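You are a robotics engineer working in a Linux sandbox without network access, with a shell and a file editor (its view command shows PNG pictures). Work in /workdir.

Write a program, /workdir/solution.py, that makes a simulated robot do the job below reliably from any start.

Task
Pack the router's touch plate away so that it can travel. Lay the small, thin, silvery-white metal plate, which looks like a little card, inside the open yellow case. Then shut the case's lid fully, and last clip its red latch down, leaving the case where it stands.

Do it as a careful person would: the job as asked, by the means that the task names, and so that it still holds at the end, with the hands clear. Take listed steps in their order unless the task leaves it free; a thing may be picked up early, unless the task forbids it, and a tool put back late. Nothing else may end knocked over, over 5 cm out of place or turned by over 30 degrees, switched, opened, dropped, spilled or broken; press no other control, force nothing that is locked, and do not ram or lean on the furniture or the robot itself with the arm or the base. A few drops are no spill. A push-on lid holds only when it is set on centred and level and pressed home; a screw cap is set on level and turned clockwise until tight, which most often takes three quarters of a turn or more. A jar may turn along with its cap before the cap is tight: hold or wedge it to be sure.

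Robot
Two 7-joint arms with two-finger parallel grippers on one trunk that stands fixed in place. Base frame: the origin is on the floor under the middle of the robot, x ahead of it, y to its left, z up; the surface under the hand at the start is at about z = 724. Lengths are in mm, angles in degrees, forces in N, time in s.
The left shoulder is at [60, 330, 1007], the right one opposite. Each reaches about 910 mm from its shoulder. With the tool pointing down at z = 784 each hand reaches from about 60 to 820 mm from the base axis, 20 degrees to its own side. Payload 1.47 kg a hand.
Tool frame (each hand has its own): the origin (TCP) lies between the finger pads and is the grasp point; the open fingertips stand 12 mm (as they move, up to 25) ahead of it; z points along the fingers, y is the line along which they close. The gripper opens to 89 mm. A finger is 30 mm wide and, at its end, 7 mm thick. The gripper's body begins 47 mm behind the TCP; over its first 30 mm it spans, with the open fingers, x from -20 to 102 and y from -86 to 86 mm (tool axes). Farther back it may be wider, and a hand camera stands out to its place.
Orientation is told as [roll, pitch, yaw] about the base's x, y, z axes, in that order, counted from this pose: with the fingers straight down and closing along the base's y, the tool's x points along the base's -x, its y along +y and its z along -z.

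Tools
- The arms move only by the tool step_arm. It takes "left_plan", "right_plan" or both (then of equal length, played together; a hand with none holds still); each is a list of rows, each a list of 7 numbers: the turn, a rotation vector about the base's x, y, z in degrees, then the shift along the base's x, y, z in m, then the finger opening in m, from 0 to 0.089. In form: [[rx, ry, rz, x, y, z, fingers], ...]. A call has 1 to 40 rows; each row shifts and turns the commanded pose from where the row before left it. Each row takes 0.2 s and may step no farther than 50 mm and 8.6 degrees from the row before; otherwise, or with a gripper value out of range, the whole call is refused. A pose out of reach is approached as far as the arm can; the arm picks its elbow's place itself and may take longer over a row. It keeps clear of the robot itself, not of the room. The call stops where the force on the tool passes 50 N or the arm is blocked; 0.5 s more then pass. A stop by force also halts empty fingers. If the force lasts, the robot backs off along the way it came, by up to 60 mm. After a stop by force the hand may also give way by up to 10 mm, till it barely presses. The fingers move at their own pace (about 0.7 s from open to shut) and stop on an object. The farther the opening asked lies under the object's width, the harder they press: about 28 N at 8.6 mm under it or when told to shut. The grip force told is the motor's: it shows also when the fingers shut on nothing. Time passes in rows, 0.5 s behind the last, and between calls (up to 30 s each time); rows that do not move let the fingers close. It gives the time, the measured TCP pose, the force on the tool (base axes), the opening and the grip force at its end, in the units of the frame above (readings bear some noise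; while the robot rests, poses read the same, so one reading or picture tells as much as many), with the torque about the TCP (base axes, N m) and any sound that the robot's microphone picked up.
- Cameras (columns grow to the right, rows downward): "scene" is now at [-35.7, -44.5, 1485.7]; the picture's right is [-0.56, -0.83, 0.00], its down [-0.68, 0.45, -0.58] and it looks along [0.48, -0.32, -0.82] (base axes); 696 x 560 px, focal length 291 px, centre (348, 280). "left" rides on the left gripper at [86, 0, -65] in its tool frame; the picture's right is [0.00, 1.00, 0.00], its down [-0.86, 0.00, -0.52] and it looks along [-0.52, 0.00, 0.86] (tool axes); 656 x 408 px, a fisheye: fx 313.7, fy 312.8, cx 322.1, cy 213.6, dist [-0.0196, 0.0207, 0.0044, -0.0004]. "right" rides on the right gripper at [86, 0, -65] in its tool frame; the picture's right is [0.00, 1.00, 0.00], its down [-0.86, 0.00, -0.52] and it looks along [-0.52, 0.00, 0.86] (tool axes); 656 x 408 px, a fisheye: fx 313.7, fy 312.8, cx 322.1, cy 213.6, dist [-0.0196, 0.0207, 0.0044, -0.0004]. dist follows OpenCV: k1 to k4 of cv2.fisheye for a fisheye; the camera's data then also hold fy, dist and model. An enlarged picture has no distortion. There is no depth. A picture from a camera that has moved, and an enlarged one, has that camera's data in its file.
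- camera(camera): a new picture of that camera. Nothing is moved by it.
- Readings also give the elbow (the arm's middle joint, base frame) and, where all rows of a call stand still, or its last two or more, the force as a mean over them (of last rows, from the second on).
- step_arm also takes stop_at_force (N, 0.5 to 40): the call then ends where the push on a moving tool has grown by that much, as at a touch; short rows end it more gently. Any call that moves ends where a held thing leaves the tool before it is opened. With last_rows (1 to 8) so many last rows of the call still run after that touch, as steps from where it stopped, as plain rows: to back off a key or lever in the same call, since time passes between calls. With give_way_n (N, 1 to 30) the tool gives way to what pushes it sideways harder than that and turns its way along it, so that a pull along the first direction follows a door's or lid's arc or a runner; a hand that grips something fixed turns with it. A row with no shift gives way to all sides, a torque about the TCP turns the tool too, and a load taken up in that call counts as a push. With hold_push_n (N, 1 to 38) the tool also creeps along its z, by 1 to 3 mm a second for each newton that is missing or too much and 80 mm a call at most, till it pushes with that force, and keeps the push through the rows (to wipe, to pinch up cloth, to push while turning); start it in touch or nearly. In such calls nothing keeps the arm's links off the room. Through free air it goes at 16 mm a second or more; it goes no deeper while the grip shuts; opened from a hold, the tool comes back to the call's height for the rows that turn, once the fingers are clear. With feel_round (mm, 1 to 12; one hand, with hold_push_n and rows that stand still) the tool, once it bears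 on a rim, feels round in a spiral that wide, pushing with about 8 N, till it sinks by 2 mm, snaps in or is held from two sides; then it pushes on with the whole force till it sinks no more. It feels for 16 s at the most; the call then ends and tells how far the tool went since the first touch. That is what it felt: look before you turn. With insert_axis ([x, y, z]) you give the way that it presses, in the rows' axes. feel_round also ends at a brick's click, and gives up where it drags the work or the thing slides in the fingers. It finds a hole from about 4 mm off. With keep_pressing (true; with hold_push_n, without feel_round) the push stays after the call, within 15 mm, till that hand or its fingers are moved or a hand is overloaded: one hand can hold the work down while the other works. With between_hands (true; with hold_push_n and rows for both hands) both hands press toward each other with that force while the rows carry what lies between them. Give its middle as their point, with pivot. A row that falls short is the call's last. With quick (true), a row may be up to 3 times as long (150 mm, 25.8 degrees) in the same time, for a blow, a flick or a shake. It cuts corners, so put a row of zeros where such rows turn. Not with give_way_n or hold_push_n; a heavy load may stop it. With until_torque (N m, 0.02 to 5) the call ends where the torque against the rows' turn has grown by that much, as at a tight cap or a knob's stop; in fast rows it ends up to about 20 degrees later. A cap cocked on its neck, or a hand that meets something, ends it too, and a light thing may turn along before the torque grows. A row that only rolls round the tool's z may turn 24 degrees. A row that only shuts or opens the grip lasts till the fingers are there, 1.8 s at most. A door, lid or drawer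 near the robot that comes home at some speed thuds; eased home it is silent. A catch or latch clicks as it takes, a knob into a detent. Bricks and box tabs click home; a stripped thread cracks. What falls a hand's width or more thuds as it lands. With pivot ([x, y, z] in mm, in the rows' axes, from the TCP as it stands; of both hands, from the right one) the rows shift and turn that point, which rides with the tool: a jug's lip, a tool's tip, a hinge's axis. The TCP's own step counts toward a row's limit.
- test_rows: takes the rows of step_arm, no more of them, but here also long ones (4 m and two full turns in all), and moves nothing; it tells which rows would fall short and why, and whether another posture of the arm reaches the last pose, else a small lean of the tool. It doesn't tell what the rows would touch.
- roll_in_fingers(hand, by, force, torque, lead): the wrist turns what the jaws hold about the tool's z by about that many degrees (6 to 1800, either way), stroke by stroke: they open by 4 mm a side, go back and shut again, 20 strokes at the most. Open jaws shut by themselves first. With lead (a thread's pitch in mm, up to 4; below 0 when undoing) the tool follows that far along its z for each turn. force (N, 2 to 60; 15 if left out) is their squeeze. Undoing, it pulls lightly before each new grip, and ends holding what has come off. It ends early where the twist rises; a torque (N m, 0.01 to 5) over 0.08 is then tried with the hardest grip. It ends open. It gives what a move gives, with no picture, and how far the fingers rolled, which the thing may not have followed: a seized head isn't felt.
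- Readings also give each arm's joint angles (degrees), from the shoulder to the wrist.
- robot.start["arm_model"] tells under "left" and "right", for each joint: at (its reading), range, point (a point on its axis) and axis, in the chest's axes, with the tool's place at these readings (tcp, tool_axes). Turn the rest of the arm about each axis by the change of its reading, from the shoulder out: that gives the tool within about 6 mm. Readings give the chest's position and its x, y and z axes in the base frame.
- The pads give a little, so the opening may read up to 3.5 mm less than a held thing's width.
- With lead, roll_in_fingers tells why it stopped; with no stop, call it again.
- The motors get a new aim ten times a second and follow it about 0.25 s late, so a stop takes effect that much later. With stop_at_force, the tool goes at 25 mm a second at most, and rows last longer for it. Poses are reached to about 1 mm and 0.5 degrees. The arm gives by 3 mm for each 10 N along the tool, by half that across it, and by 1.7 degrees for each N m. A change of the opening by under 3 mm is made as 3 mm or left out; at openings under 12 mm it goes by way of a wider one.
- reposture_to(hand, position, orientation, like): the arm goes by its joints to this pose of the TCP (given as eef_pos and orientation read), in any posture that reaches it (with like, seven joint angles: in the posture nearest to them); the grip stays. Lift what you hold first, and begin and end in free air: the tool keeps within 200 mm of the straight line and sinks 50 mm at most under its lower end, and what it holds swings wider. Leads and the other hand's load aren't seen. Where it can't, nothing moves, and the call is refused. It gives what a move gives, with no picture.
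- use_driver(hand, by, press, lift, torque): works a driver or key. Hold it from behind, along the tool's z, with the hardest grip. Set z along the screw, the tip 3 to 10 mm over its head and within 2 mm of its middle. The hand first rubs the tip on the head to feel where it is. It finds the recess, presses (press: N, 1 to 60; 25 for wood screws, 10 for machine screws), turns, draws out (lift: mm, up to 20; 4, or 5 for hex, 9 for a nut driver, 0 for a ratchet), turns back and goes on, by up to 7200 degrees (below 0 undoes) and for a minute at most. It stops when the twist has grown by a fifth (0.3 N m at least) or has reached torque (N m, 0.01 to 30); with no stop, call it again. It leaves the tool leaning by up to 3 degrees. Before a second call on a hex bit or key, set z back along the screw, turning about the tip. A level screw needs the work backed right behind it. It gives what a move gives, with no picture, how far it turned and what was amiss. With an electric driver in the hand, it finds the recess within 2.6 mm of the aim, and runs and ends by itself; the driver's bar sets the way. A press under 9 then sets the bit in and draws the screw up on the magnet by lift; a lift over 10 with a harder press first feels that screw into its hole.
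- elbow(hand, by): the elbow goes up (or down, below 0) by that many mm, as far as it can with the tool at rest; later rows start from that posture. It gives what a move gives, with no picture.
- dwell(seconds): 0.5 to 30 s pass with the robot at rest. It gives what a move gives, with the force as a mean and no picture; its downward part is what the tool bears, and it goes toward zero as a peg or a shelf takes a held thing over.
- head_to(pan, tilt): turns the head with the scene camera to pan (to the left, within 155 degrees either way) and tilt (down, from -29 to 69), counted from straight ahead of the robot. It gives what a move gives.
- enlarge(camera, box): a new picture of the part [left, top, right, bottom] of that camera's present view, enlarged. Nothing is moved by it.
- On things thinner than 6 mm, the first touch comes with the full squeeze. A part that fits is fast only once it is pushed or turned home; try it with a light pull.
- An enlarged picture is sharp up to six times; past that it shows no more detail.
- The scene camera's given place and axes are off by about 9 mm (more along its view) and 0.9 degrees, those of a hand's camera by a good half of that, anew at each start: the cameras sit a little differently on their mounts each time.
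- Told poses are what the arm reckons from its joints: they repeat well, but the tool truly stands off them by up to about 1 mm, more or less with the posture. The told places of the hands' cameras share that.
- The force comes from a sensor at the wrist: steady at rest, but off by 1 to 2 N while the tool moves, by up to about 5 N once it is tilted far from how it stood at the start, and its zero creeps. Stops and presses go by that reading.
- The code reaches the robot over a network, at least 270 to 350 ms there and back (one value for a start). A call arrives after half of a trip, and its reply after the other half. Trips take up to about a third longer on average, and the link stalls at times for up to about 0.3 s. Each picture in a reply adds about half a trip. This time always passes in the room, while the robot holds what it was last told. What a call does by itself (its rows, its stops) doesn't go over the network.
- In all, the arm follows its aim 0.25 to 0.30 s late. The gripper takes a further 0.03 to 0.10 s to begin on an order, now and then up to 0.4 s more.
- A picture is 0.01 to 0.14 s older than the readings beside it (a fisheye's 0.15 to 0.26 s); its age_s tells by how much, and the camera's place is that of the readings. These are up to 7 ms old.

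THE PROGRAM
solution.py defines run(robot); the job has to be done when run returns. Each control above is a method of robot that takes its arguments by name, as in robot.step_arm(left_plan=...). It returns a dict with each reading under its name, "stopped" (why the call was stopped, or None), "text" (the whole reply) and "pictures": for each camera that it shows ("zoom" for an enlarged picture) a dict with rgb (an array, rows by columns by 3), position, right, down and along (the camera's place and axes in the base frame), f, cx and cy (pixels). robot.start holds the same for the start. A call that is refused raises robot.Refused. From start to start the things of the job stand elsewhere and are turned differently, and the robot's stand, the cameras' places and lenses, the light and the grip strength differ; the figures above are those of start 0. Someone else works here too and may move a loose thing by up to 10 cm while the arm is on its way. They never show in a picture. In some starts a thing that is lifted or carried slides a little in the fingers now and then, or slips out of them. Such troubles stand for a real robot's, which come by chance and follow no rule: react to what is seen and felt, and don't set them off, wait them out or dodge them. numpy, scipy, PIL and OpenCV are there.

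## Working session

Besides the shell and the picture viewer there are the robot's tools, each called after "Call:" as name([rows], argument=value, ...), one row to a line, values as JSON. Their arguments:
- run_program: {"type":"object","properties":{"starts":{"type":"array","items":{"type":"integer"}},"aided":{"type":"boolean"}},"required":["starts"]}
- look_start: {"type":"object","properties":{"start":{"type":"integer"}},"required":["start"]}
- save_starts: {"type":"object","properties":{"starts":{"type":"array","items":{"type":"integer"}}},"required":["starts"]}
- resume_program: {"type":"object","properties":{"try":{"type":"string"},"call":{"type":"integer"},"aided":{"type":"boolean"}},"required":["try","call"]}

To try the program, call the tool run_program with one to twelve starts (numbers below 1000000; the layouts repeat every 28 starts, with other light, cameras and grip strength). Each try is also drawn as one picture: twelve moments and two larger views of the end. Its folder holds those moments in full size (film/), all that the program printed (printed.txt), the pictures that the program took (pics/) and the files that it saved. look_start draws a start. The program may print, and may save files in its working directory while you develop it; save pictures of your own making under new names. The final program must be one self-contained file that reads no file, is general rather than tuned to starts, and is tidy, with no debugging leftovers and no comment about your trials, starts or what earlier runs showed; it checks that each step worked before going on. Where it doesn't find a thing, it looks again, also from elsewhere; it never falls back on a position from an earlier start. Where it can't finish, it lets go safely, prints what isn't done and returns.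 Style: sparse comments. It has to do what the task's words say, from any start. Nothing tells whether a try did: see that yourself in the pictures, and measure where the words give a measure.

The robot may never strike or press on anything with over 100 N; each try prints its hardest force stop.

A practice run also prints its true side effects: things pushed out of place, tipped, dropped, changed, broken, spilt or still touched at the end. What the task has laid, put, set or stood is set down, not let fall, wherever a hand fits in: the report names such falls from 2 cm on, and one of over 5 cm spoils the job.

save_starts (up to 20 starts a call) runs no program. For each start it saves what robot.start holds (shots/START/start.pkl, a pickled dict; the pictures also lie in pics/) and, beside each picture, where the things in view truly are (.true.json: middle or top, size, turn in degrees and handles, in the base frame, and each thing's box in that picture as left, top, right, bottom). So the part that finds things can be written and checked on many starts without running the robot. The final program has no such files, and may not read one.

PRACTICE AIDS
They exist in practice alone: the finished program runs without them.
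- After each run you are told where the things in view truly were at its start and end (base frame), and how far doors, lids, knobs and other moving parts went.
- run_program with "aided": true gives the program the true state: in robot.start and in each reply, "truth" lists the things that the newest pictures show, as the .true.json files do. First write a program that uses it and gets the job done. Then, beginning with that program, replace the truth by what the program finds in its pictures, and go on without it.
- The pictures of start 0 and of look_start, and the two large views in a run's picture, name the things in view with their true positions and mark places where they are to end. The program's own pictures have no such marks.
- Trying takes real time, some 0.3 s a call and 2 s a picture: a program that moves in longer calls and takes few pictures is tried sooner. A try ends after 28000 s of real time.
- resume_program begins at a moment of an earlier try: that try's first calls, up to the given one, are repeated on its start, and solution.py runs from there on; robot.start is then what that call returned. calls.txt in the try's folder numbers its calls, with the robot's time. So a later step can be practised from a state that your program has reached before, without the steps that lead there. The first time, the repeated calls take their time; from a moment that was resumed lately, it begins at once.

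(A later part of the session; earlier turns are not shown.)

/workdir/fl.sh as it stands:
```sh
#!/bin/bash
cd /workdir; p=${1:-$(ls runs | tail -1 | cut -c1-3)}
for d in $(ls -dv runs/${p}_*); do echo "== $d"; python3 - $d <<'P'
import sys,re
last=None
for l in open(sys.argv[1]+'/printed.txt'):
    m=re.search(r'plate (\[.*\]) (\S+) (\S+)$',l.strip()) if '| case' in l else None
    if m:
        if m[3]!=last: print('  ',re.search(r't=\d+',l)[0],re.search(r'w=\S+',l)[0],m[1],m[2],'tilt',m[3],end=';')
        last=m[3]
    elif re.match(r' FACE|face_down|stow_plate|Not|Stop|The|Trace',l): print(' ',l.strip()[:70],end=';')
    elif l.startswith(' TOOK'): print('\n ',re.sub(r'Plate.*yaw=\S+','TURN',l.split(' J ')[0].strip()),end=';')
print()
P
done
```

```bash
cd /workdir; ./fl.sh
```

```text
== runs/029_start0
   t=7 w=88.9 [392.0, -34.0, 725.0] 38.0 tilt 0;
  TOOK left (25.0, 44, 0);  FACE 4.87 0.34 14.41 -7 229.0 0.0;  FACE 9.78 0.3 33.02 -5 199.0 0.0;  face_down False;
  TOOK left (TURN 270);   t=159 w=59.8 [326.0, -64.0, 758.0] 148.0 tilt 100;   t=164 w=75.9 [323.0, -62.0, 736.0] 149.0 tilt 90;   t=175 w=0.0 [330.0, -50.0, 725.0] 149.0 tilt 180;
  TOOK right (25.0, 44, 180);  FACE 0.61 0.37 1.66 11 225.0 0.0;  FACE 0.48 0.35 1.36 -2 195.0 0.0;  face_down True;
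  TOOK right (25.0, 44, 0);  FACE 0.67 0.34 1.98 -17 223.0 0.0;  FACE 0.73 0.43 1.7 -3 158.0 0.0;  face_down True;
  TOOK right (25.0, 44, 0);  FACE 0.63 0.38 1.65 -13 220.0 0.0;  FACE 0.8 0.43 1.86 -12 157.0 0.0;  face_down True;
  TOOK right (TURN 90);   t=504 w=59.8 [366.0, -6.0, 758.0] -180.0 tilt 80;   t=509 w=75.9 [368.0, -7.0, 736.0] 180.0 tilt 90;   t=520 w=0.0 [368.0, 6.0, 725.0] 180.0 tilt 0;
  TOOK right (25.0, 44, 0);  FACE 1.52 0.38 3.97 6 210.0 0.0;  FACE 6.17 0.51 11.99 6 138.0 0.0;  face_down False;
== runs/029_start1
   t=7 w=88.8 [322.0, -146.0, 725.0] -107.0 tilt 0;
  TOOK right (25.0, 44, 0);  FACE 4.44 0.17 26.28 8 228.0 0.0;  FACE 4.97 0.31 16.06 9 196.0 0.0;  face_down False;   t=78 w=24.8 [408.0, -22.0, 760.0] -58.0 tilt 1;   t=80 w=24.8 [407.0, -22.0, 736.0] -58.0 tilt 0;
== runs/029_start7
   t=7 w=88.8 [347.0, 283.0, 725.0] -96.0 tilt 0;
  TOOK left (25.0, 44, 180);  FACE 3.13 0.36 8.69 7 108.0 0.0;  FACE 1.4 0.41 3.38 7 78.0 0.0;  face_down False;
  TOOK right (TURN 270);   t=155 w=59.9 [445.0, -184.0, 755.0] 152.0 tilt 99;   t=156 w=59.9 [446.0, -184.0, 752.0] 152.0 tilt 100;   t=160 w=75.8 [442.0, -183.0, 736.0] 153.0 tilt 90;   t=171 w=0.0 [449.0, -170.0, 725.0] 153.0 tilt 180;
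  TOOK left (25.0, 44, 0);  FACE 0.5 0.3 1.71 -18 130.0 0.0;  FACE 0.61 0.33 1.84 -3 128.0 0.0;  face_down True;
  TOOK left (TURN 270);   t=320 w=59.9 [327.0, 117.0, 757.0] 150.0 tilt 80;   t=325 w=75.8 [337.0, 125.0, 725.0] 146.0 tilt 0;
  TOOK left (25.0, 44, 0);  FACE 1.65 0.34 4.8 -8 161.0 0.0;  FACE 3.22 0.36 8.9 -6 133.0 0.0;  face_down False;
== runs/029_start18
   t=8 w=88.8 [325.0, 227.0, 725.0] -136.0 tilt 0;
  TOOK left (25.0, 44, 180);  FACE 5.37 0.41 13.26 6 175.0 0.0;  FACE 2.66 0.44 6.03 6 125.0 0.0;  face_down False;  stow_plate: what was held has slipped from the fingers;
  TOOK left (25.0, 44, 0);  FACE 2.65 0.39 6.78 -8 190.0 0.0;  FACE 1.93 0.39 4.96 -8 146.0 0.0;  face_down False;
  TOOK left (TURN 90);   t=226 w=60.0 [329.0, 355.0, 757.0] 180.0 tilt 100;   t=232 w=76.0 [325.0, 355.0, 737.0] -179.0 tilt 90;   t=242 w=0.0 [325.0, 369.0, 725.0] -179.0 tilt 180;
  TOOK left (25.0, 44, 180);  FACE 0.53 0.32 1.68 17 225.0 0.0;  FACE 0.56 0.34 1.64 5 187.0 0.0;  face_down True;
  TOOK left (TURN 90);  stow_plate: the fingers missed the plate;
  TOOK left (25.0, 44, 180);  FACE 0.45 0.32 1.38 14 229.0 0.0;  FACE 0.66 0.4 1.63 15 200.0 0.0;  face_down True;  stow_plate: what was held has slipped from the fingers;
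  TOOK left (25.0, 44, 180);  FACE 0.44 0.32 1.36 -16 221.0 0.0;  FACE 0.62 0.39 1.59 6 213.0 0.0;  face_down True;
  TOOK left (25.0, 44, 0);  FACE 0.62 0.34 1.82 2 218.0 0.0;  FACE 0.66 0.35 1.89 -12 157.0 0.0;  face_down True;
  TOOK left (TURN 270);   t=661 w=60.0 [327.0, 237.0, 757.0] 148.0 tilt 79;   t=662 w=60.0 [329.0, 235.0, 754.0] 148.0 tilt 80;   t=666 w=76.0 [325.0, 239.0, 736.0] 149.0 tilt 90;   t=677 w=0.0 [332.0, 250.0, 725.0] 149.0 tilt 0;
  TOOK left (25.0, 44, 0);  FACE 4.55 0.38 12.11 -7 217.0 0.0;  FACE 5.16 0.4 13.0 -9 173.0 0.0;  face_down False;  stow_plate: what was held has slipped from the fingers;
  TOOK left ((0, -11, 3.0), 90);
  TOOK left (25.0, 44, 0);  FACE 5.11 0.44 11.61 -9 218.0 0.0;  FACE 5.02 0.58 8.72 -18 171.0 0.0;  face_down False;  stow_plate: what was held has slipped from the fingers;
  TOOK right ((0, -11, 3.0), 120);
  TOOK left (25.0, 44, 180);  FACE 3.13 0.39 7.93 9 122.0 0.0;  FACE 1.46 0.39 3.76 9 96.0 0.0;  face_down False;
== runs/029_start23
   t=7 w=88.8 [342.0, 47.0, 725.0] -88.0 tilt 0;
  TOOK left (25.0, 44, 0);  FACE 2.27 0.23 9.8 6 225.0 0.0;  FACE 13.37 0.32 42.24 7 166.0 0.0;  face_down False;
  TOOK right (TURN 90);   t=160 w=60.0 [398.0, 2.0, 763.0] -180.0 tilt 100;   t=166 w=76.0 [394.0, 11.0, 725.0] 179.0 tilt 180;
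  TOOK left (25.0, 44, 0);  FACE 0.16 0.08 2.03 -18 254.0 0.95;  FACE 0.38 0.18 2.09 0 222.0 0.0;  face_down False;   t=250 w=14.4 [583.0, -95.0, 729.0] -98.0 tilt 0;  stow_plate: what was held has slipped from the fingers;
  TOOK left ((0, 11, 3.0), 300);
  TOOK left ((-16, 11, 3.0), 300);
  TOOK left (25.0, 44, 0);  FACE 5.29 0.21 25.69 5 219.0 0.0;  FACE 6.69 0.55 12.19 6 138.0 0.0;  face_down False;
== runs/029_start27
   t=7 w=88.7 [348.0, -108.0, 725.0] -96.0 tilt 0;
  TOOK right (60.0, 76.0, 270);  FACE 1.27 0.55 2.3 8 189.0 0.0;  FACE 2.03 0.56 3.6 9 154.0 0.0;  face_down False;  stow_plate: what was held has slipped from the fingers;
  TOOK left (25.0, 44, 0);  FACE 6.53 0.44 14.77 -8 192.0 0.0;  FACE 6.81 0.39 17.29 -10 159.0 0.0;  face_down False;   t=147 w=13.7 [311.0, 54.0, 726.0] 115.0 tilt 1;   t=148 w=35.1 [311.0, 54.0, 725.0] 115.0 tilt 0;  stow_plate: what was held has slipped from the fingers;
  TOOK left (25.0, 44, 0);  FACE 4.23 0.42 10.06 -8 172.0 0.0;  FACE 6.09 0.38 16.23 -8 132.0 0.0;  face_down False;
  TOOK left (TURN 270);  stow_plate: the fingers missed the plate;
  TOOK left (25.0, 44, 0);  FACE 3.54 0.48 7.32 -8 175.0 0.0;  FACE 6.34 0.41 15.51 -10 155.0 0.0;  face_down False;
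  TOOK left (TURN 270);   t=454 w=60.0 [322.0, 56.0, 755.0] 150.0 tilt 100;   t=459 w=76.0 [311.0, 46.0, 725.0] 151.0 tilt 0;
  TOOK left (25.0, 44, 0);  FACE 8.1 0.42 19.44 -8 221.0 0.0;  FACE 8.02 0.4 20.27 -7 202.0 0.0;  face_down False;   t=554 w=24.9 [458.0, -112.0, 759.0] 21.0 tilt 1;   t=559 w=24.9 [456.0, -113.0, 730.0] 21.0 tilt 0;
```

```bash
cd /workdir; ls; ls dev; cat build.sh; cat fl.sh; cat last.sh; wc -l dev/p*.py
```

```text
build.sh
dev
fl.sh
last.sh
mont.py
pics
runs
shots
show.sh
solution.py
start0
summ.py
tmp
arm0.py
dbg.py
e1.py
e2.py
e3.py
e4.py
e5.py
e6.py
kin0.py
lib0.py
p1.py
p1b.py
p2.py
p3.py
replay.py
t1.py
t_case.py
t_clut.py
t_flip.py
t_grip.py
t_in.py
t_line.py
t_line2.py
t_pl2.py
t_plan.py
t_plate.py
t_shape.py
t_wall.py
v1
v1.py
viz.py
x1.py
x_flip.py
x_force.py
#!/bin/bash
cd /workdir
if [ "$1" = final ]; then cat dev/p1.py dev/p1b.py dev/p2.py dev/p3.py > solution.py; else cat dev/p1.py dev/p1b.py dev/p2.py dev/p3.py dev/arm0.py dev/dbg.py > solution.py; fi
python3 -c "import ast;ast.parse(open('solution.py').read())" && wc -l solution.py
#!/bin/bash
cd /workdir; p=${1:-$(ls runs | tail -1 | cut -c1-3)}
for d in $(ls -dv runs/${p}_*); do echo "== $d"; python3 - $d <<'P'
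import sys,re
last=None
for l in open(sys.argv[1]+'/printed.txt'):
    m=re.search(r'plate (\[.*\]) (\S+) (\S+)$',l.strip()) if '| case' in l else None
    if m:
        if m[3]!=last: print('  ',re.search(r't=\d+',l)[0],re.search(r'w=\S+',l)[0],m[1],m[2],'tilt',m[3],end=';')
        last=m[3]
    elif re.match(r' FACE|face_down|stow_plate|Not|Stop|The|Trace',l): print(' ',l.strip()[:70],end=';')
    elif l.startswith(' TOOK'): print('\n ',re.sub(r'Plate.*yaw=\S+','TURN',l.split(' J ')[0].strip()),end=';')
print()
P
done
#!/bin/bash
# brief log of the runs with the given prefix (default: latest)
cd /workdir; p=${1:-$(ls runs | tail -1 | cut -c1-3)}
for d in $(ls -dv runs/${p}_*); do echo "== $d $(grep -c thud $d/printed.txt) thuds"; grep -v -E '^ ( |LOOK|PLATES|PLANS [1-9]|$)' $d/printed.txt | cut -c1-150 | sed 's/ J \[.*//' | tr '\n' ';' ; echo; grep -o '| case.*' $d/printed.txt | sed -n '1p;$p'; done
  257 dev/p1.py
  107 dev/p1b.py
  197 dev/p2.py
  580 dev/p3.py
 1141 total
```

```bash
cd /workdir; cat dev/p1.py dev/p1b.py
```

```text
"""Lay the touch plate in the yellow case, shut the lid and clip the red latch."""
import itertools
from collections import namedtuple
from contextlib import suppress

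import cv2
import numpy as np
from scipy.ndimage import gaussian_filter1d, maximum_filter1d
from scipy.optimize import least_squares
from scipy.spatial.transform import Rotation

X, Y, Z = np.eye(3)
DOWN = np.diag([-1.0, 1.0, -1.0])
HANDS = ("left", "right")
CAMERAS = ("scene",) + HANDS
MAST = np.array([[0, 0, z, 60] for z in range(800, 1500, 80)])

TABLE = 724.0
AREA = np.array([[150.0, 780.0], [-620.0, 560.0]])
LOOKOUTS = [np.array([430, y, TABLE]) for y in (130, -130)]
HANDOVER_SPOTS = list(itertools.product((330, 390, 450), range(-180, 181, 60)))
TURNING_SPOTS = list(itertools.product((330, 365, 400, 450, 510), range(-180, 421, 60)))
TRAVEL_HEIGHT, GATE_RADIUS = TABLE + 350, 220.0

PLATE_LENGTH, PLATE_WIDTH, PLATE_HEIGHT = 60.0, 25.0, 3.0
OUTLINE = np.array([(x * PLATE_LENGTH / 2, y * PLATE_WIDTH / 2, 0) for x in (-1, 0, 1) for y in (-1, 1)])
END_OPENING, RELEASE = 76.0, 11.0

# Case frame: origin on the table under its middle, x from hinge to latch.
# Lid frame: origin on the hinge, with the same axes while the lid is shut.
HINGE = np.array([-77, 0, 63.0])
CASE_FLOOR = 4.0
LID_OPEN, LID_BALANCED = 105.0, 73.0
BACKSTOP = (-79, 0, 36)
FOLD = [(113, 0, 100), (110, 0, 75), (107, 0, 60), (101, 0, 49), (94, 0, 41), (88, 0, 38)]

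# What the planner may choose from for each kind of move.
RING = [np.array([np.cos(a), np.sin(a), 0]) for a in np.radians(np.arange(0, 360, 45))]
PINCHES = [(PLATE_WIDTH, 44, (0, 180)), (PLATE_WIDTH, 36, (0, 180)), (PLATE_LENGTH, END_OPENING, (90, 270))]
DETOURS = [(None, 0)] + [((radius * np.cos(a) - 30, radius * np.sin(a), 0), early)
                         for a in np.radians(np.arange(-120, 121, 40)) for radius in (190, 270) for early in (0, 1)]
CARRIES = [(*detour, (x, 0, CASE_FLOOR), yaw) for detour in DETOURS for x in (5, 22) for yaw in range(0, 360, 30)]
CARRIES += [(None, 0, (10, y, CASE_FLOOR), yaw) for y in (-12, 12) for yaw in range(0, 360, 30)]
DRAGS = [((x, y, PLATE_HEIGHT), twist) for x in (0, -16, 16) for y in (0, -11, 11) for twist in range(0, 360, 30)]
EDGE_GRIPS = list(itertools.product((-1, 1), (90, 270), (-15, 0, 15, 30)))
HANDLE_GRIPS = list(itertools.product((0, 180), range(10, 81, 10), (-24, -12, 0, 12, 24)))
POKES = list(itertools.product((-60, -30, 0, 30, 60), (8, 15, 25), (-20, -10, 0, 10, 20)))
RETREATS = list(itertools.product((70, 35, 0), [0 * X] + [140 * side for side in RING]))

Plate = namedtuple("Plate", "evidence place yaw")
Fit = namedtuple("Fit", "support state cov")
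Plan = namedtuple("Plan", "cost hand option way joints")


def turn(axis, degrees):
    return Rotation.from_rotvec(np.multiply.outer(degrees, axis), degrees=True).as_matrix()


def wrap(degrees, period=360):
    return (degrees + period / 2) % period - period / 2


def azimuth(vectors):
    return np.degrees(np.arctan2(vectors[..., 1], vectors[..., 0]))


def shell(rings, steps=4):
    """Points round one half of the case, from (inset, height) pairs."""
    angles = np.radians(np.arange(4)[:, None] * 90 + np.linspace(0, 90, steps))
    corners = np.array([[1, 1], [-1, 1], [-1, -1], [1, -1]])[:, None] * [63, 48]
    arcs = np.stack([np.cos(angles), np.sin(angles)], -1)
    return np.array([[*p, z] for inset, z in rings for p in (corners + (12 - inset) * arcs).reshape(-1, 2)])


BODY_SHELL = shell([(10, 0), (3, 3), (0, 10), (0, 63)])
LID_SHELL = shell([(0, 1), (0, 29), (2, 34), (7, 36)]) + 78 * X
BODY_CORE, LID_CORE = shell([(6, 6), (4, 59)], 2), shell([(4, 5), (6, 30)], 2) + 78 * X


class Case:
    def __init__(self, x, y, yaw, lid, table=TABLE):
        self.origin, self.yaw, self.lid = np.array([x, y, table]), yaw, lid
        self.axes = turn(Z, yaw)

    def at(self, points):
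        return self.origin + np.asarray(points, float) @ self.axes.T

    def on_lid(self, points, lid=None):
        return self.at(HINGE + np.asarray(points, float) @ turn(Y, self.lid if lid is None else lid))

    def local(self, points):
        return (points - self.origin) @ self.axes

    def contains(self, points):
        return (abs(self.local(points)[..., :2]) < [72, 57]).all(-1)


class View:
    """A picture with its camera; `fix` is how far the camera is off its told pose."""

    def __init__(self, name, picture):
        self.name, self.fix = name, np.zeros(6)
        self.origin = np.array(picture["position"], float)
        self.axes = np.array([picture[k] for k in ("right", "down", "along")], float)
        self.focal = np.array([picture["f"], picture.get("fy", picture["f"])], float)
        self.centre = np.array([picture["cx"], picture["cy"]], float) - 0.5
        self.dist = np.array(picture["dist"], float) if "dist" in picture else None
        self.rgb = cv2.GaussianBlur(np.array(picture["rgb"], np.float32), (0, 0), 0.7)
        hue, saturation, value = cv2.split(cv2.cvtColor(self.rgb, cv2.COLOR_RGB2HSV))
        yellow = (hue > 29) & (hue < 67) & (saturation > 0.59) & (value > 45)
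        self.yellow = cv2.morphologyEx(yellow.astype(np.float32), cv2.MORPH_OPEN, np.ones((3, 3)))

    def placed(self, fix):
        axes = Rotation.from_rotvec(fix[3:], degrees=True).as_matrix().T @ self.axes
        return self.origin + fix[:3] @ self.axes, axes

    def bend(self, angle):
        return angle * np.polyval([*self.dist[::-1], 1], angle ** 2)

    def project(self, points):
        origin, axes = self.placed(self.fix)
        local = (points - origin) @ axes.T
        if self.dist is None:
            scale = 1 / np.maximum(local[..., 2], 1e-3)
        else:
            radius = np.maximum(np.hypot(local[..., 0], local[..., 1]), 1e-9)
            scale = self.bend(np.arctan2(radius, local[..., 2])) / radius
        return self.centre + self.focal * local[..., :2] * scale[..., None]

    def rays(self, pixels):
        flat = (pixels - self.centre) / self.focal
        radius = np.maximum(np.linalg.norm(flat, axis=1), 1e-9)
        angles = np.linspace(0, 1.5, 300)
        angle = np.arctan(radius) if self.dist is None else np.interp(radius, self.bend(angles), angles)
        return np.c_[flat * (np.sin(angle) / radius)[:, None], np.cos(angle)]

    def sample(self, image, points):
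        return cv2.remap(image, self.project(points).clip(-9, 9999).astype(np.float32), None, cv2.INTER_LINEAR)

    def yellow_edges(self):
        """Rays through the borders of the yellow regions, to a fraction of a pixel."""
        contours = cv2.findContours(self.yellow.astype(np.uint8), cv2.RETR_LIST, cv2.CHAIN_APPROX_NONE)[0]
        pixels = np.vstack([np.zeros((0, 2), int)] + [c[::3, 0] for c in contours if len(c) > 30])
        pixels = pixels[((pixels > 3) & (pixels < np.array(self.yellow.shape[::-1]) - 4)).all(1)]
        if not len(pixels):
            return np.zeros((0, 3))
        slope = np.gradient(cv2.GaussianBlur(self.yellow, (0, 0), 2))
        normal = -np.stack(slope[::-1], -1)[pixels[:, 1], pixels[:, 0]]
        normal /= np.linalg.norm(normal, axis=1, keepdims=True) + 1e-9
        steps = np.arange(-2.5, 4.1, 0.5)
        across = (pixels[:, None] + steps[:, None] * normal[:, None]).astype(np.float32)
        chroma = self.rgb @ np.float32([0.5, 0.5, -1])
        fall = np.maximum(-np.diff(cv2.remap(chroma, across, None, cv2.INTER_LINEAR)), 1e-3) ** 3
        return self.rays(pixels + normal * (fall @ (steps[1:] + 0.15) / fall.sum(1))[:, None])


def silhouette_gap(view, rays, case, fix):
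    """Pixels by which each ray passes outside the case's silhouette."""
    origin, axes = view.placed(fix)
    ahead = axes @ (case.at(70 * Z) - origin)
    side = np.cross(Y, ahead)
    facing = np.array([v / np.linalg.norm(v) for v in (side, np.cross(ahead, side), ahead)])

    def flatten(local):
        local = local @ facing.T
        return local[:, :2] / np.maximum(local[:, 2:], 0.2 * np.linalg.norm(local, axis=1, keepdims=True))

    points, gaps = flatten(rays), []
    for part in (case.at(BODY_SHELL), case.on_lid(LID_SHELL)):
        corners = flatten((part - origin) @ axes.T)
        hull = corners[cv2.convexHull((corners * 1000).astype(np.float32), returnPoints=False)[:, 0]]
        normal = (np.roll(hull, -1, 0) - hull)[:, ::-1] * [1, -1]
        normal /= np.linalg.norm(normal, axis=1, keepdims=True) + 1e-12
        gaps.append((points @ normal.T - (hull * normal).sum(1)).max(1))
    return np.minimum(*gaps) * view.focal[0]


def vote_for_case(views, yaws):
    """For each lid angle and yaw, the place at which most of the case falls on yellow."""
    step, pad = 10.0, 20
    xs, ys = (np.arange(lo - pad * step, hi + pad * step, step) for lo, hi in AREA)
    grid = np.stack(np.meshgrid(TABLE + step * np.arange(24), xs, ys, indexing="ij"), -1)[..., [1, 2, 0]]
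    volume = sum(view.sample(cv2.GaussianBlur(view.yellow, (0, 0), 3), grid.reshape(-1, len(ys), 3))
                 for view in views).reshape(grid.shape[:3])
    nx, ny = len(xs) - 2 * pad, len(ys) - 2 * pad
    for lid, yaw in itertools.product((LID_OPEN, LID_BALANCED, 0), yaws):
        case = Case(0, 0, yaw, lid, 0)
        cells = np.round(np.vstack([case.at(BODY_CORE), case.on_lid(LID_CORE)]) / step).astype(int)
        votes = sum(volume[k, i:i + nx, j:j + ny] for i, j, k in cells + [pad, pad, 0])
        i, j = np.unravel_index(votes.argmax(), votes.shape)
        yield np.array([xs[i + pad], ys[j + pad], yaw, lid])


class CaseTracker:
    """Estimates the case (x, y, yaw, lid, table height) together with the cameras' mounting errors."""

    def __init__(self):
        self.state = np.r_[0, 0, 0, LID_OPEN, TABLE, np.zeros(18)]
        mounts = [3.5, 3.5, 7, 0.55, 0.55, 0.55] + 2 * [2.3, 2.3, 4.7, 0.3, 0.3, 0.3]
        self.cov = np.diag(np.r_[np.ones(4), 1.5, mounts] ** 2)
        self.case = None

    def fix(self, name, state=None):
        return (self.state if state is None else state)[5:].reshape(3, 6)[CAMERAS.index(name)]

    def loosened(self, x, y, yaw, lid):
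        return self.cov + np.diag(np.r_[x, y, yaw, lid, np.zeros(19)] ** 2)

    def felt_table(self, height):
        gain = self.cov[4] / (self.cov[4, 4] + 1e-3)
        self.state = self.state + gain * (height - self.state[4])
        self.cov = self.cov - np.outer(gain, self.cov[4])
        self.case = Case(*self.state[:5])

    def turned_lid(self, lid):
        self.state[3] = lid
        self.cov, self.case = self.loosened(4, 4, 1.5, 2), Case(*self.state[:5])

    def gaps(self, state, views, edges):
        case = Case(*state[:5])
        return [silhouette_gap(v, e, case, self.fix(v.name, state)) for v, e in zip(views, edges)]

    def fit(self, views, edges, prior, cov, scales):
        state, whiten = prior, np.linalg.inv(np.linalg.cholesky(cov))
        for scale in scales:
            near = [e[abs(g) < 4 * scale] for e, g in zip(edges, self.gaps(state, views, edges))]

            def residuals(step):
                gap = np.concatenate(self.gaps(state + step, views, near)) / scale
                return np.r_[0.4 * np.sign(gap) * np.sqrt(np.log1p(gap ** 2)), whiten @ (state + step - prior)]

            result = least_squares(residuals, np.zeros(len(state)), x_scale=np.diag(cov) ** 0.5, max_nfev=8)
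            state = state + result.x
        support = np.exp(-np.concatenate(self.gaps(state, views, edges)) ** 2 / 2).sum()
        return Fit(support, state, np.linalg.inv(result.jac.T @ result.jac))

    def update(self, views):
        """Returns whether the views show the case."""
        for view in views:
            view.fix = self.fix(view.name)
        edges = [view.yellow_edges() for view in views]
        yaws = np.arange(0, 360, 10) if self.case is None else self.case.yaw + np.arange(-60, 61, 10)
        guesses = [np.r_[pose, self.state[4:]] for pose in vote_for_case(views, yaws)]
        guesses.sort(key=lambda s: -np.exp(-(np.concatenate(self.gaps(s, views, edges)) / 8) ** 2).sum())
        loose = self.loosened(30, 30, 15, 15)
        best = max((self.fit(views, edges, guess, loose, (6, 2.5, 1)) for guess in guesses[:3] + [self.state]),
                   key=lambda fit: fit.support)
        if self.case is not None:
            still = self.fit(views, edges, self.state, self.loosened(0.3, 0.3, 0.1, 0.2), (2.5, 1))
            if still.support > 0.9 * best.support:
                best = still
        if best.support < 60:
            return False
        self.state, self.cov, self.case = best.state, best.cov, Case(*best.state[:5])
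        for view in views:
            view.fix = self.fix(view.name)
        return True


def level_grid(middle, span, height, step):
    offsets = np.arange(-span / 2, span / 2 + 1e-6, step)
    return np.stack(np.broadcast_arrays(middle[0] + offsets, middle[1] + offsets[:, None], height), -1)


def find_plates(view, grid, step, case):
    """Pale, plate-sized rectangles on a level grid: (score, x, y, yaw), best first."""
    size, length, width = len(grid), PLATE_LENGTH / step, PLATE_WIDTH / step
    flat = view.sample(view.rgb, grid)
    light = flat.max(-1) > 70
    hidden = cv2.dilate(view.sample(view.yellow, grid), np.ones((int(10 / step) | 1,) * 2)) * ~case.contains(grid)
    layers = np.dstack([light & (flat.min(-1) > 0.55 * flat.max(-1)), light, hidden]).astype(np.float32)
    flat = np.log(flat + 20)

    def box(image, wide, high):
        return cv2.blur(image, (int(wide) | 1, int(high) | 1))

    def shifted(image, dx, dy):
        return cv2.warpAffine(image, np.float32([[1, 0, dx], [0, 1, dy]]), (size, size))

    def norm(image):
        return np.sqrt(cv2.transform(image * image, np.full((1, 3), 1 / 3)))

    best, best_yaw = np.zeros((size, size), np.float32), np.zeros((size, size))
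    for yaw in np.arange(0.0, 180, 4):
        rotation = cv2.getRotationMatrix2D(((size - 1) / 2,) * 2, yaw, 1)
        image = cv2.warpAffine(flat, rotation, (size, size))
        pale, light, hidden = cv2.split(cv2.warpAffine(layers, rotation, (size, size)))
        dx, dy = (cv2.Sobel(image, cv2.CV_32F, *order, scale=1 / (8 * step)) * (1 - hidden[..., None])
                  for order in ((1, 0), (0, 1)))
        strength = np.hypot(norm(dx), norm(dy))
        contrast = 0.004 + cv2.dilate(strength, np.ones((int(6 / step) | 1,) * 2))
        slack = np.ones(int(3 / step) | 1)
        sides = cv2.dilate(norm(box(dy / contrast[..., None], 0.27 * length, 0)), slack[:, None])
        ends = cv2.dilate(norm(box(dx / contrast[..., None], 0, 0.75 * width)), slack[None])
        edges = [shifted(np.maximum(sides, hidden / 2), s * 0.3 * length, t * width / 2)
                 for s in (-1, 0, 1) for t in (-1, 1)]
        edges += 2 * [shifted(np.maximum(ends, hidden / 2), s * length / 2, 0) for s in (-1, 1)]
        onward = [shifted(sides, s * 0.73 * length, t * width / 2) for s in (-1, 1) for t in (-1, 1)]
        onward += [shifted(ends, s * length / 2, t * 1.1 * width) for s in (-1, 1) for t in (-1, 1)]
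        inside = box(strength / contrast, 0.8 * length, 0.4 * width)
        score = np.mean(np.sqrt(edges), 0) ** 2 - 0.7 * np.mean(onward, 0) - 0.4 * inside
        score *= box(pale, 0.8 * length, 0.6 * width) * box(light, 1.25 * length, 1.6 * width) ** 2
        score = cv2.warpAffine(score, rotation, (size, size), flags=cv2.WARP_INVERSE_MAP | cv2.INTER_LINEAR)
        best_yaw[score > best] = yaw
        best = np.maximum(best, score)
    rows, cols = np.nonzero((best == cv2.dilate(best, np.ones((int(width) | 1,) * 2))) & (best > 0.2))
    return sorted(zip(best[rows, cols], *grid[rows, cols, :2].T, best_yaw[rows, cols]), reverse=True)


def sight_plates(views, middle, span, step, case):
    """Rows of (evidence, x, y, yaw, distance from the camera)."""
    grid = level_grid(middle, span, case.origin[2] + PLATE_HEIGHT, step)
    return [(score - 0.2, x, y, yaw, np.linalg.norm(view.origin - [x, y, TABLE]))
            for view in views for score, x, y, yaw in find_plates(view, grid, step, case)[:8]]


def merge_sightings(sightings, case):
    """One plate for each sighting, with the evidence of all that agree with it; best first."""
    found, plates = np.array(sightings), []
    for _, x, y, yaw, _ in sightings:
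        same = found[(np.hypot(*(found[:, 1:3] - [x, y]).T) < 18) & (abs(wrap(found[:, 3] - yaw, 180)) < 13)]
        weights = same[:, 0] / same[:, 4] ** 2
        place = np.r_[np.average(same[:, 1:3], 0, weights), case.origin[2]]
        if ((AREA[:, 0] < place[:2]) & (place[:2] < AREA[:, 1])).all():
            yaw += np.average(wrap(same[:, 3] - yaw, 180), 0, weights)
            plates.append(Plate(same[:, 0].sum(), place + CASE_FLOOR * case.contains(place) * Z, yaw))
    return sorted(plates, key=lambda plate: -plate.evidence)


def face_is_plain(view, plate):
    """Whether a close view shows for sure that the fine line across the plate's top is missing."""
    along, across = np.meshgrid(np.arange(-22, 22, 0.2), np.arange(-8, 8, 0.2))
    points = np.stack(np.broadcast_arrays(along, across, PLATE_HEIGHT), -1)
    face = view.sample(view.rgb, plate.place + points @ turn(Z, plate.yaw).T).mean(-1)
    strips = face.reshape(4, 20, -1).mean(1)
    ridge = abs(gaussian_filter1d(strips, 1.5) - gaussian_filter1d(strips, 5))[:, 20:-20]
    ridge = maximum_filter1d(ridge, 5).mean(0)
    print(' FACE', ridge.max().round(2), np.median(ridge).round(2), (ridge.max() / np.median(ridge)).round(2), round(ridge.argmax() / 5 - 18), face.mean().round(), (face > 250).mean().round(2))
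    return (face > 250).mean() < 0.3 and ridge.max() < 3 * np.median(ridge)


class Clutter:
    """A map of where no camera sees bare table."""
    STEP = 10.0

    def __init__(self, views):
        self.grid = level_grid(AREA.mean(1), 1600, TABLE + 10, self.STEP)
        bare = []
        for view in views:
            flat = view.sample(view.rgb, self.grid)
            bright = np.percentile(flat.max(-1)[50:110, 50:110], 80)
            edges = cv2.morphologyEx(np.log(view.rgb.mean(-1) + 20), cv2.MORPH_GRADIENT, np.ones((5, 5)))
            table = ((flat.min(-1) > 0.62 * flat.max(-1)) & (flat.max(-1) > 0.62 * bright)
                     & (view.sample(edges, self.grid) < 0.15))
            bare.append(cv2.erode(table.astype(np.float32), np.ones((3, 3))))
        self.map = cv2.GaussianBlur(1 - np.max(bare, 0), (0, 0), 1)

    def leave_out(self, plate):
        local = (self.grid - plate.place) @ turn(Z, plate.yaw)
        self.map[(abs(local[..., :2]) < [PLATE_LENGTH / 2 + 30, PLATE_WIDTH / 2 + 30]).all(-1)] = 0

    def at(self, points):
        cells = np.round((points[..., :2] - self.grid[0, 0, :2]) / self.STEP).astype(int).clip(0, len(self.map) - 1)
        return self.map[cells[..., 1], cells[..., 0]]
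```

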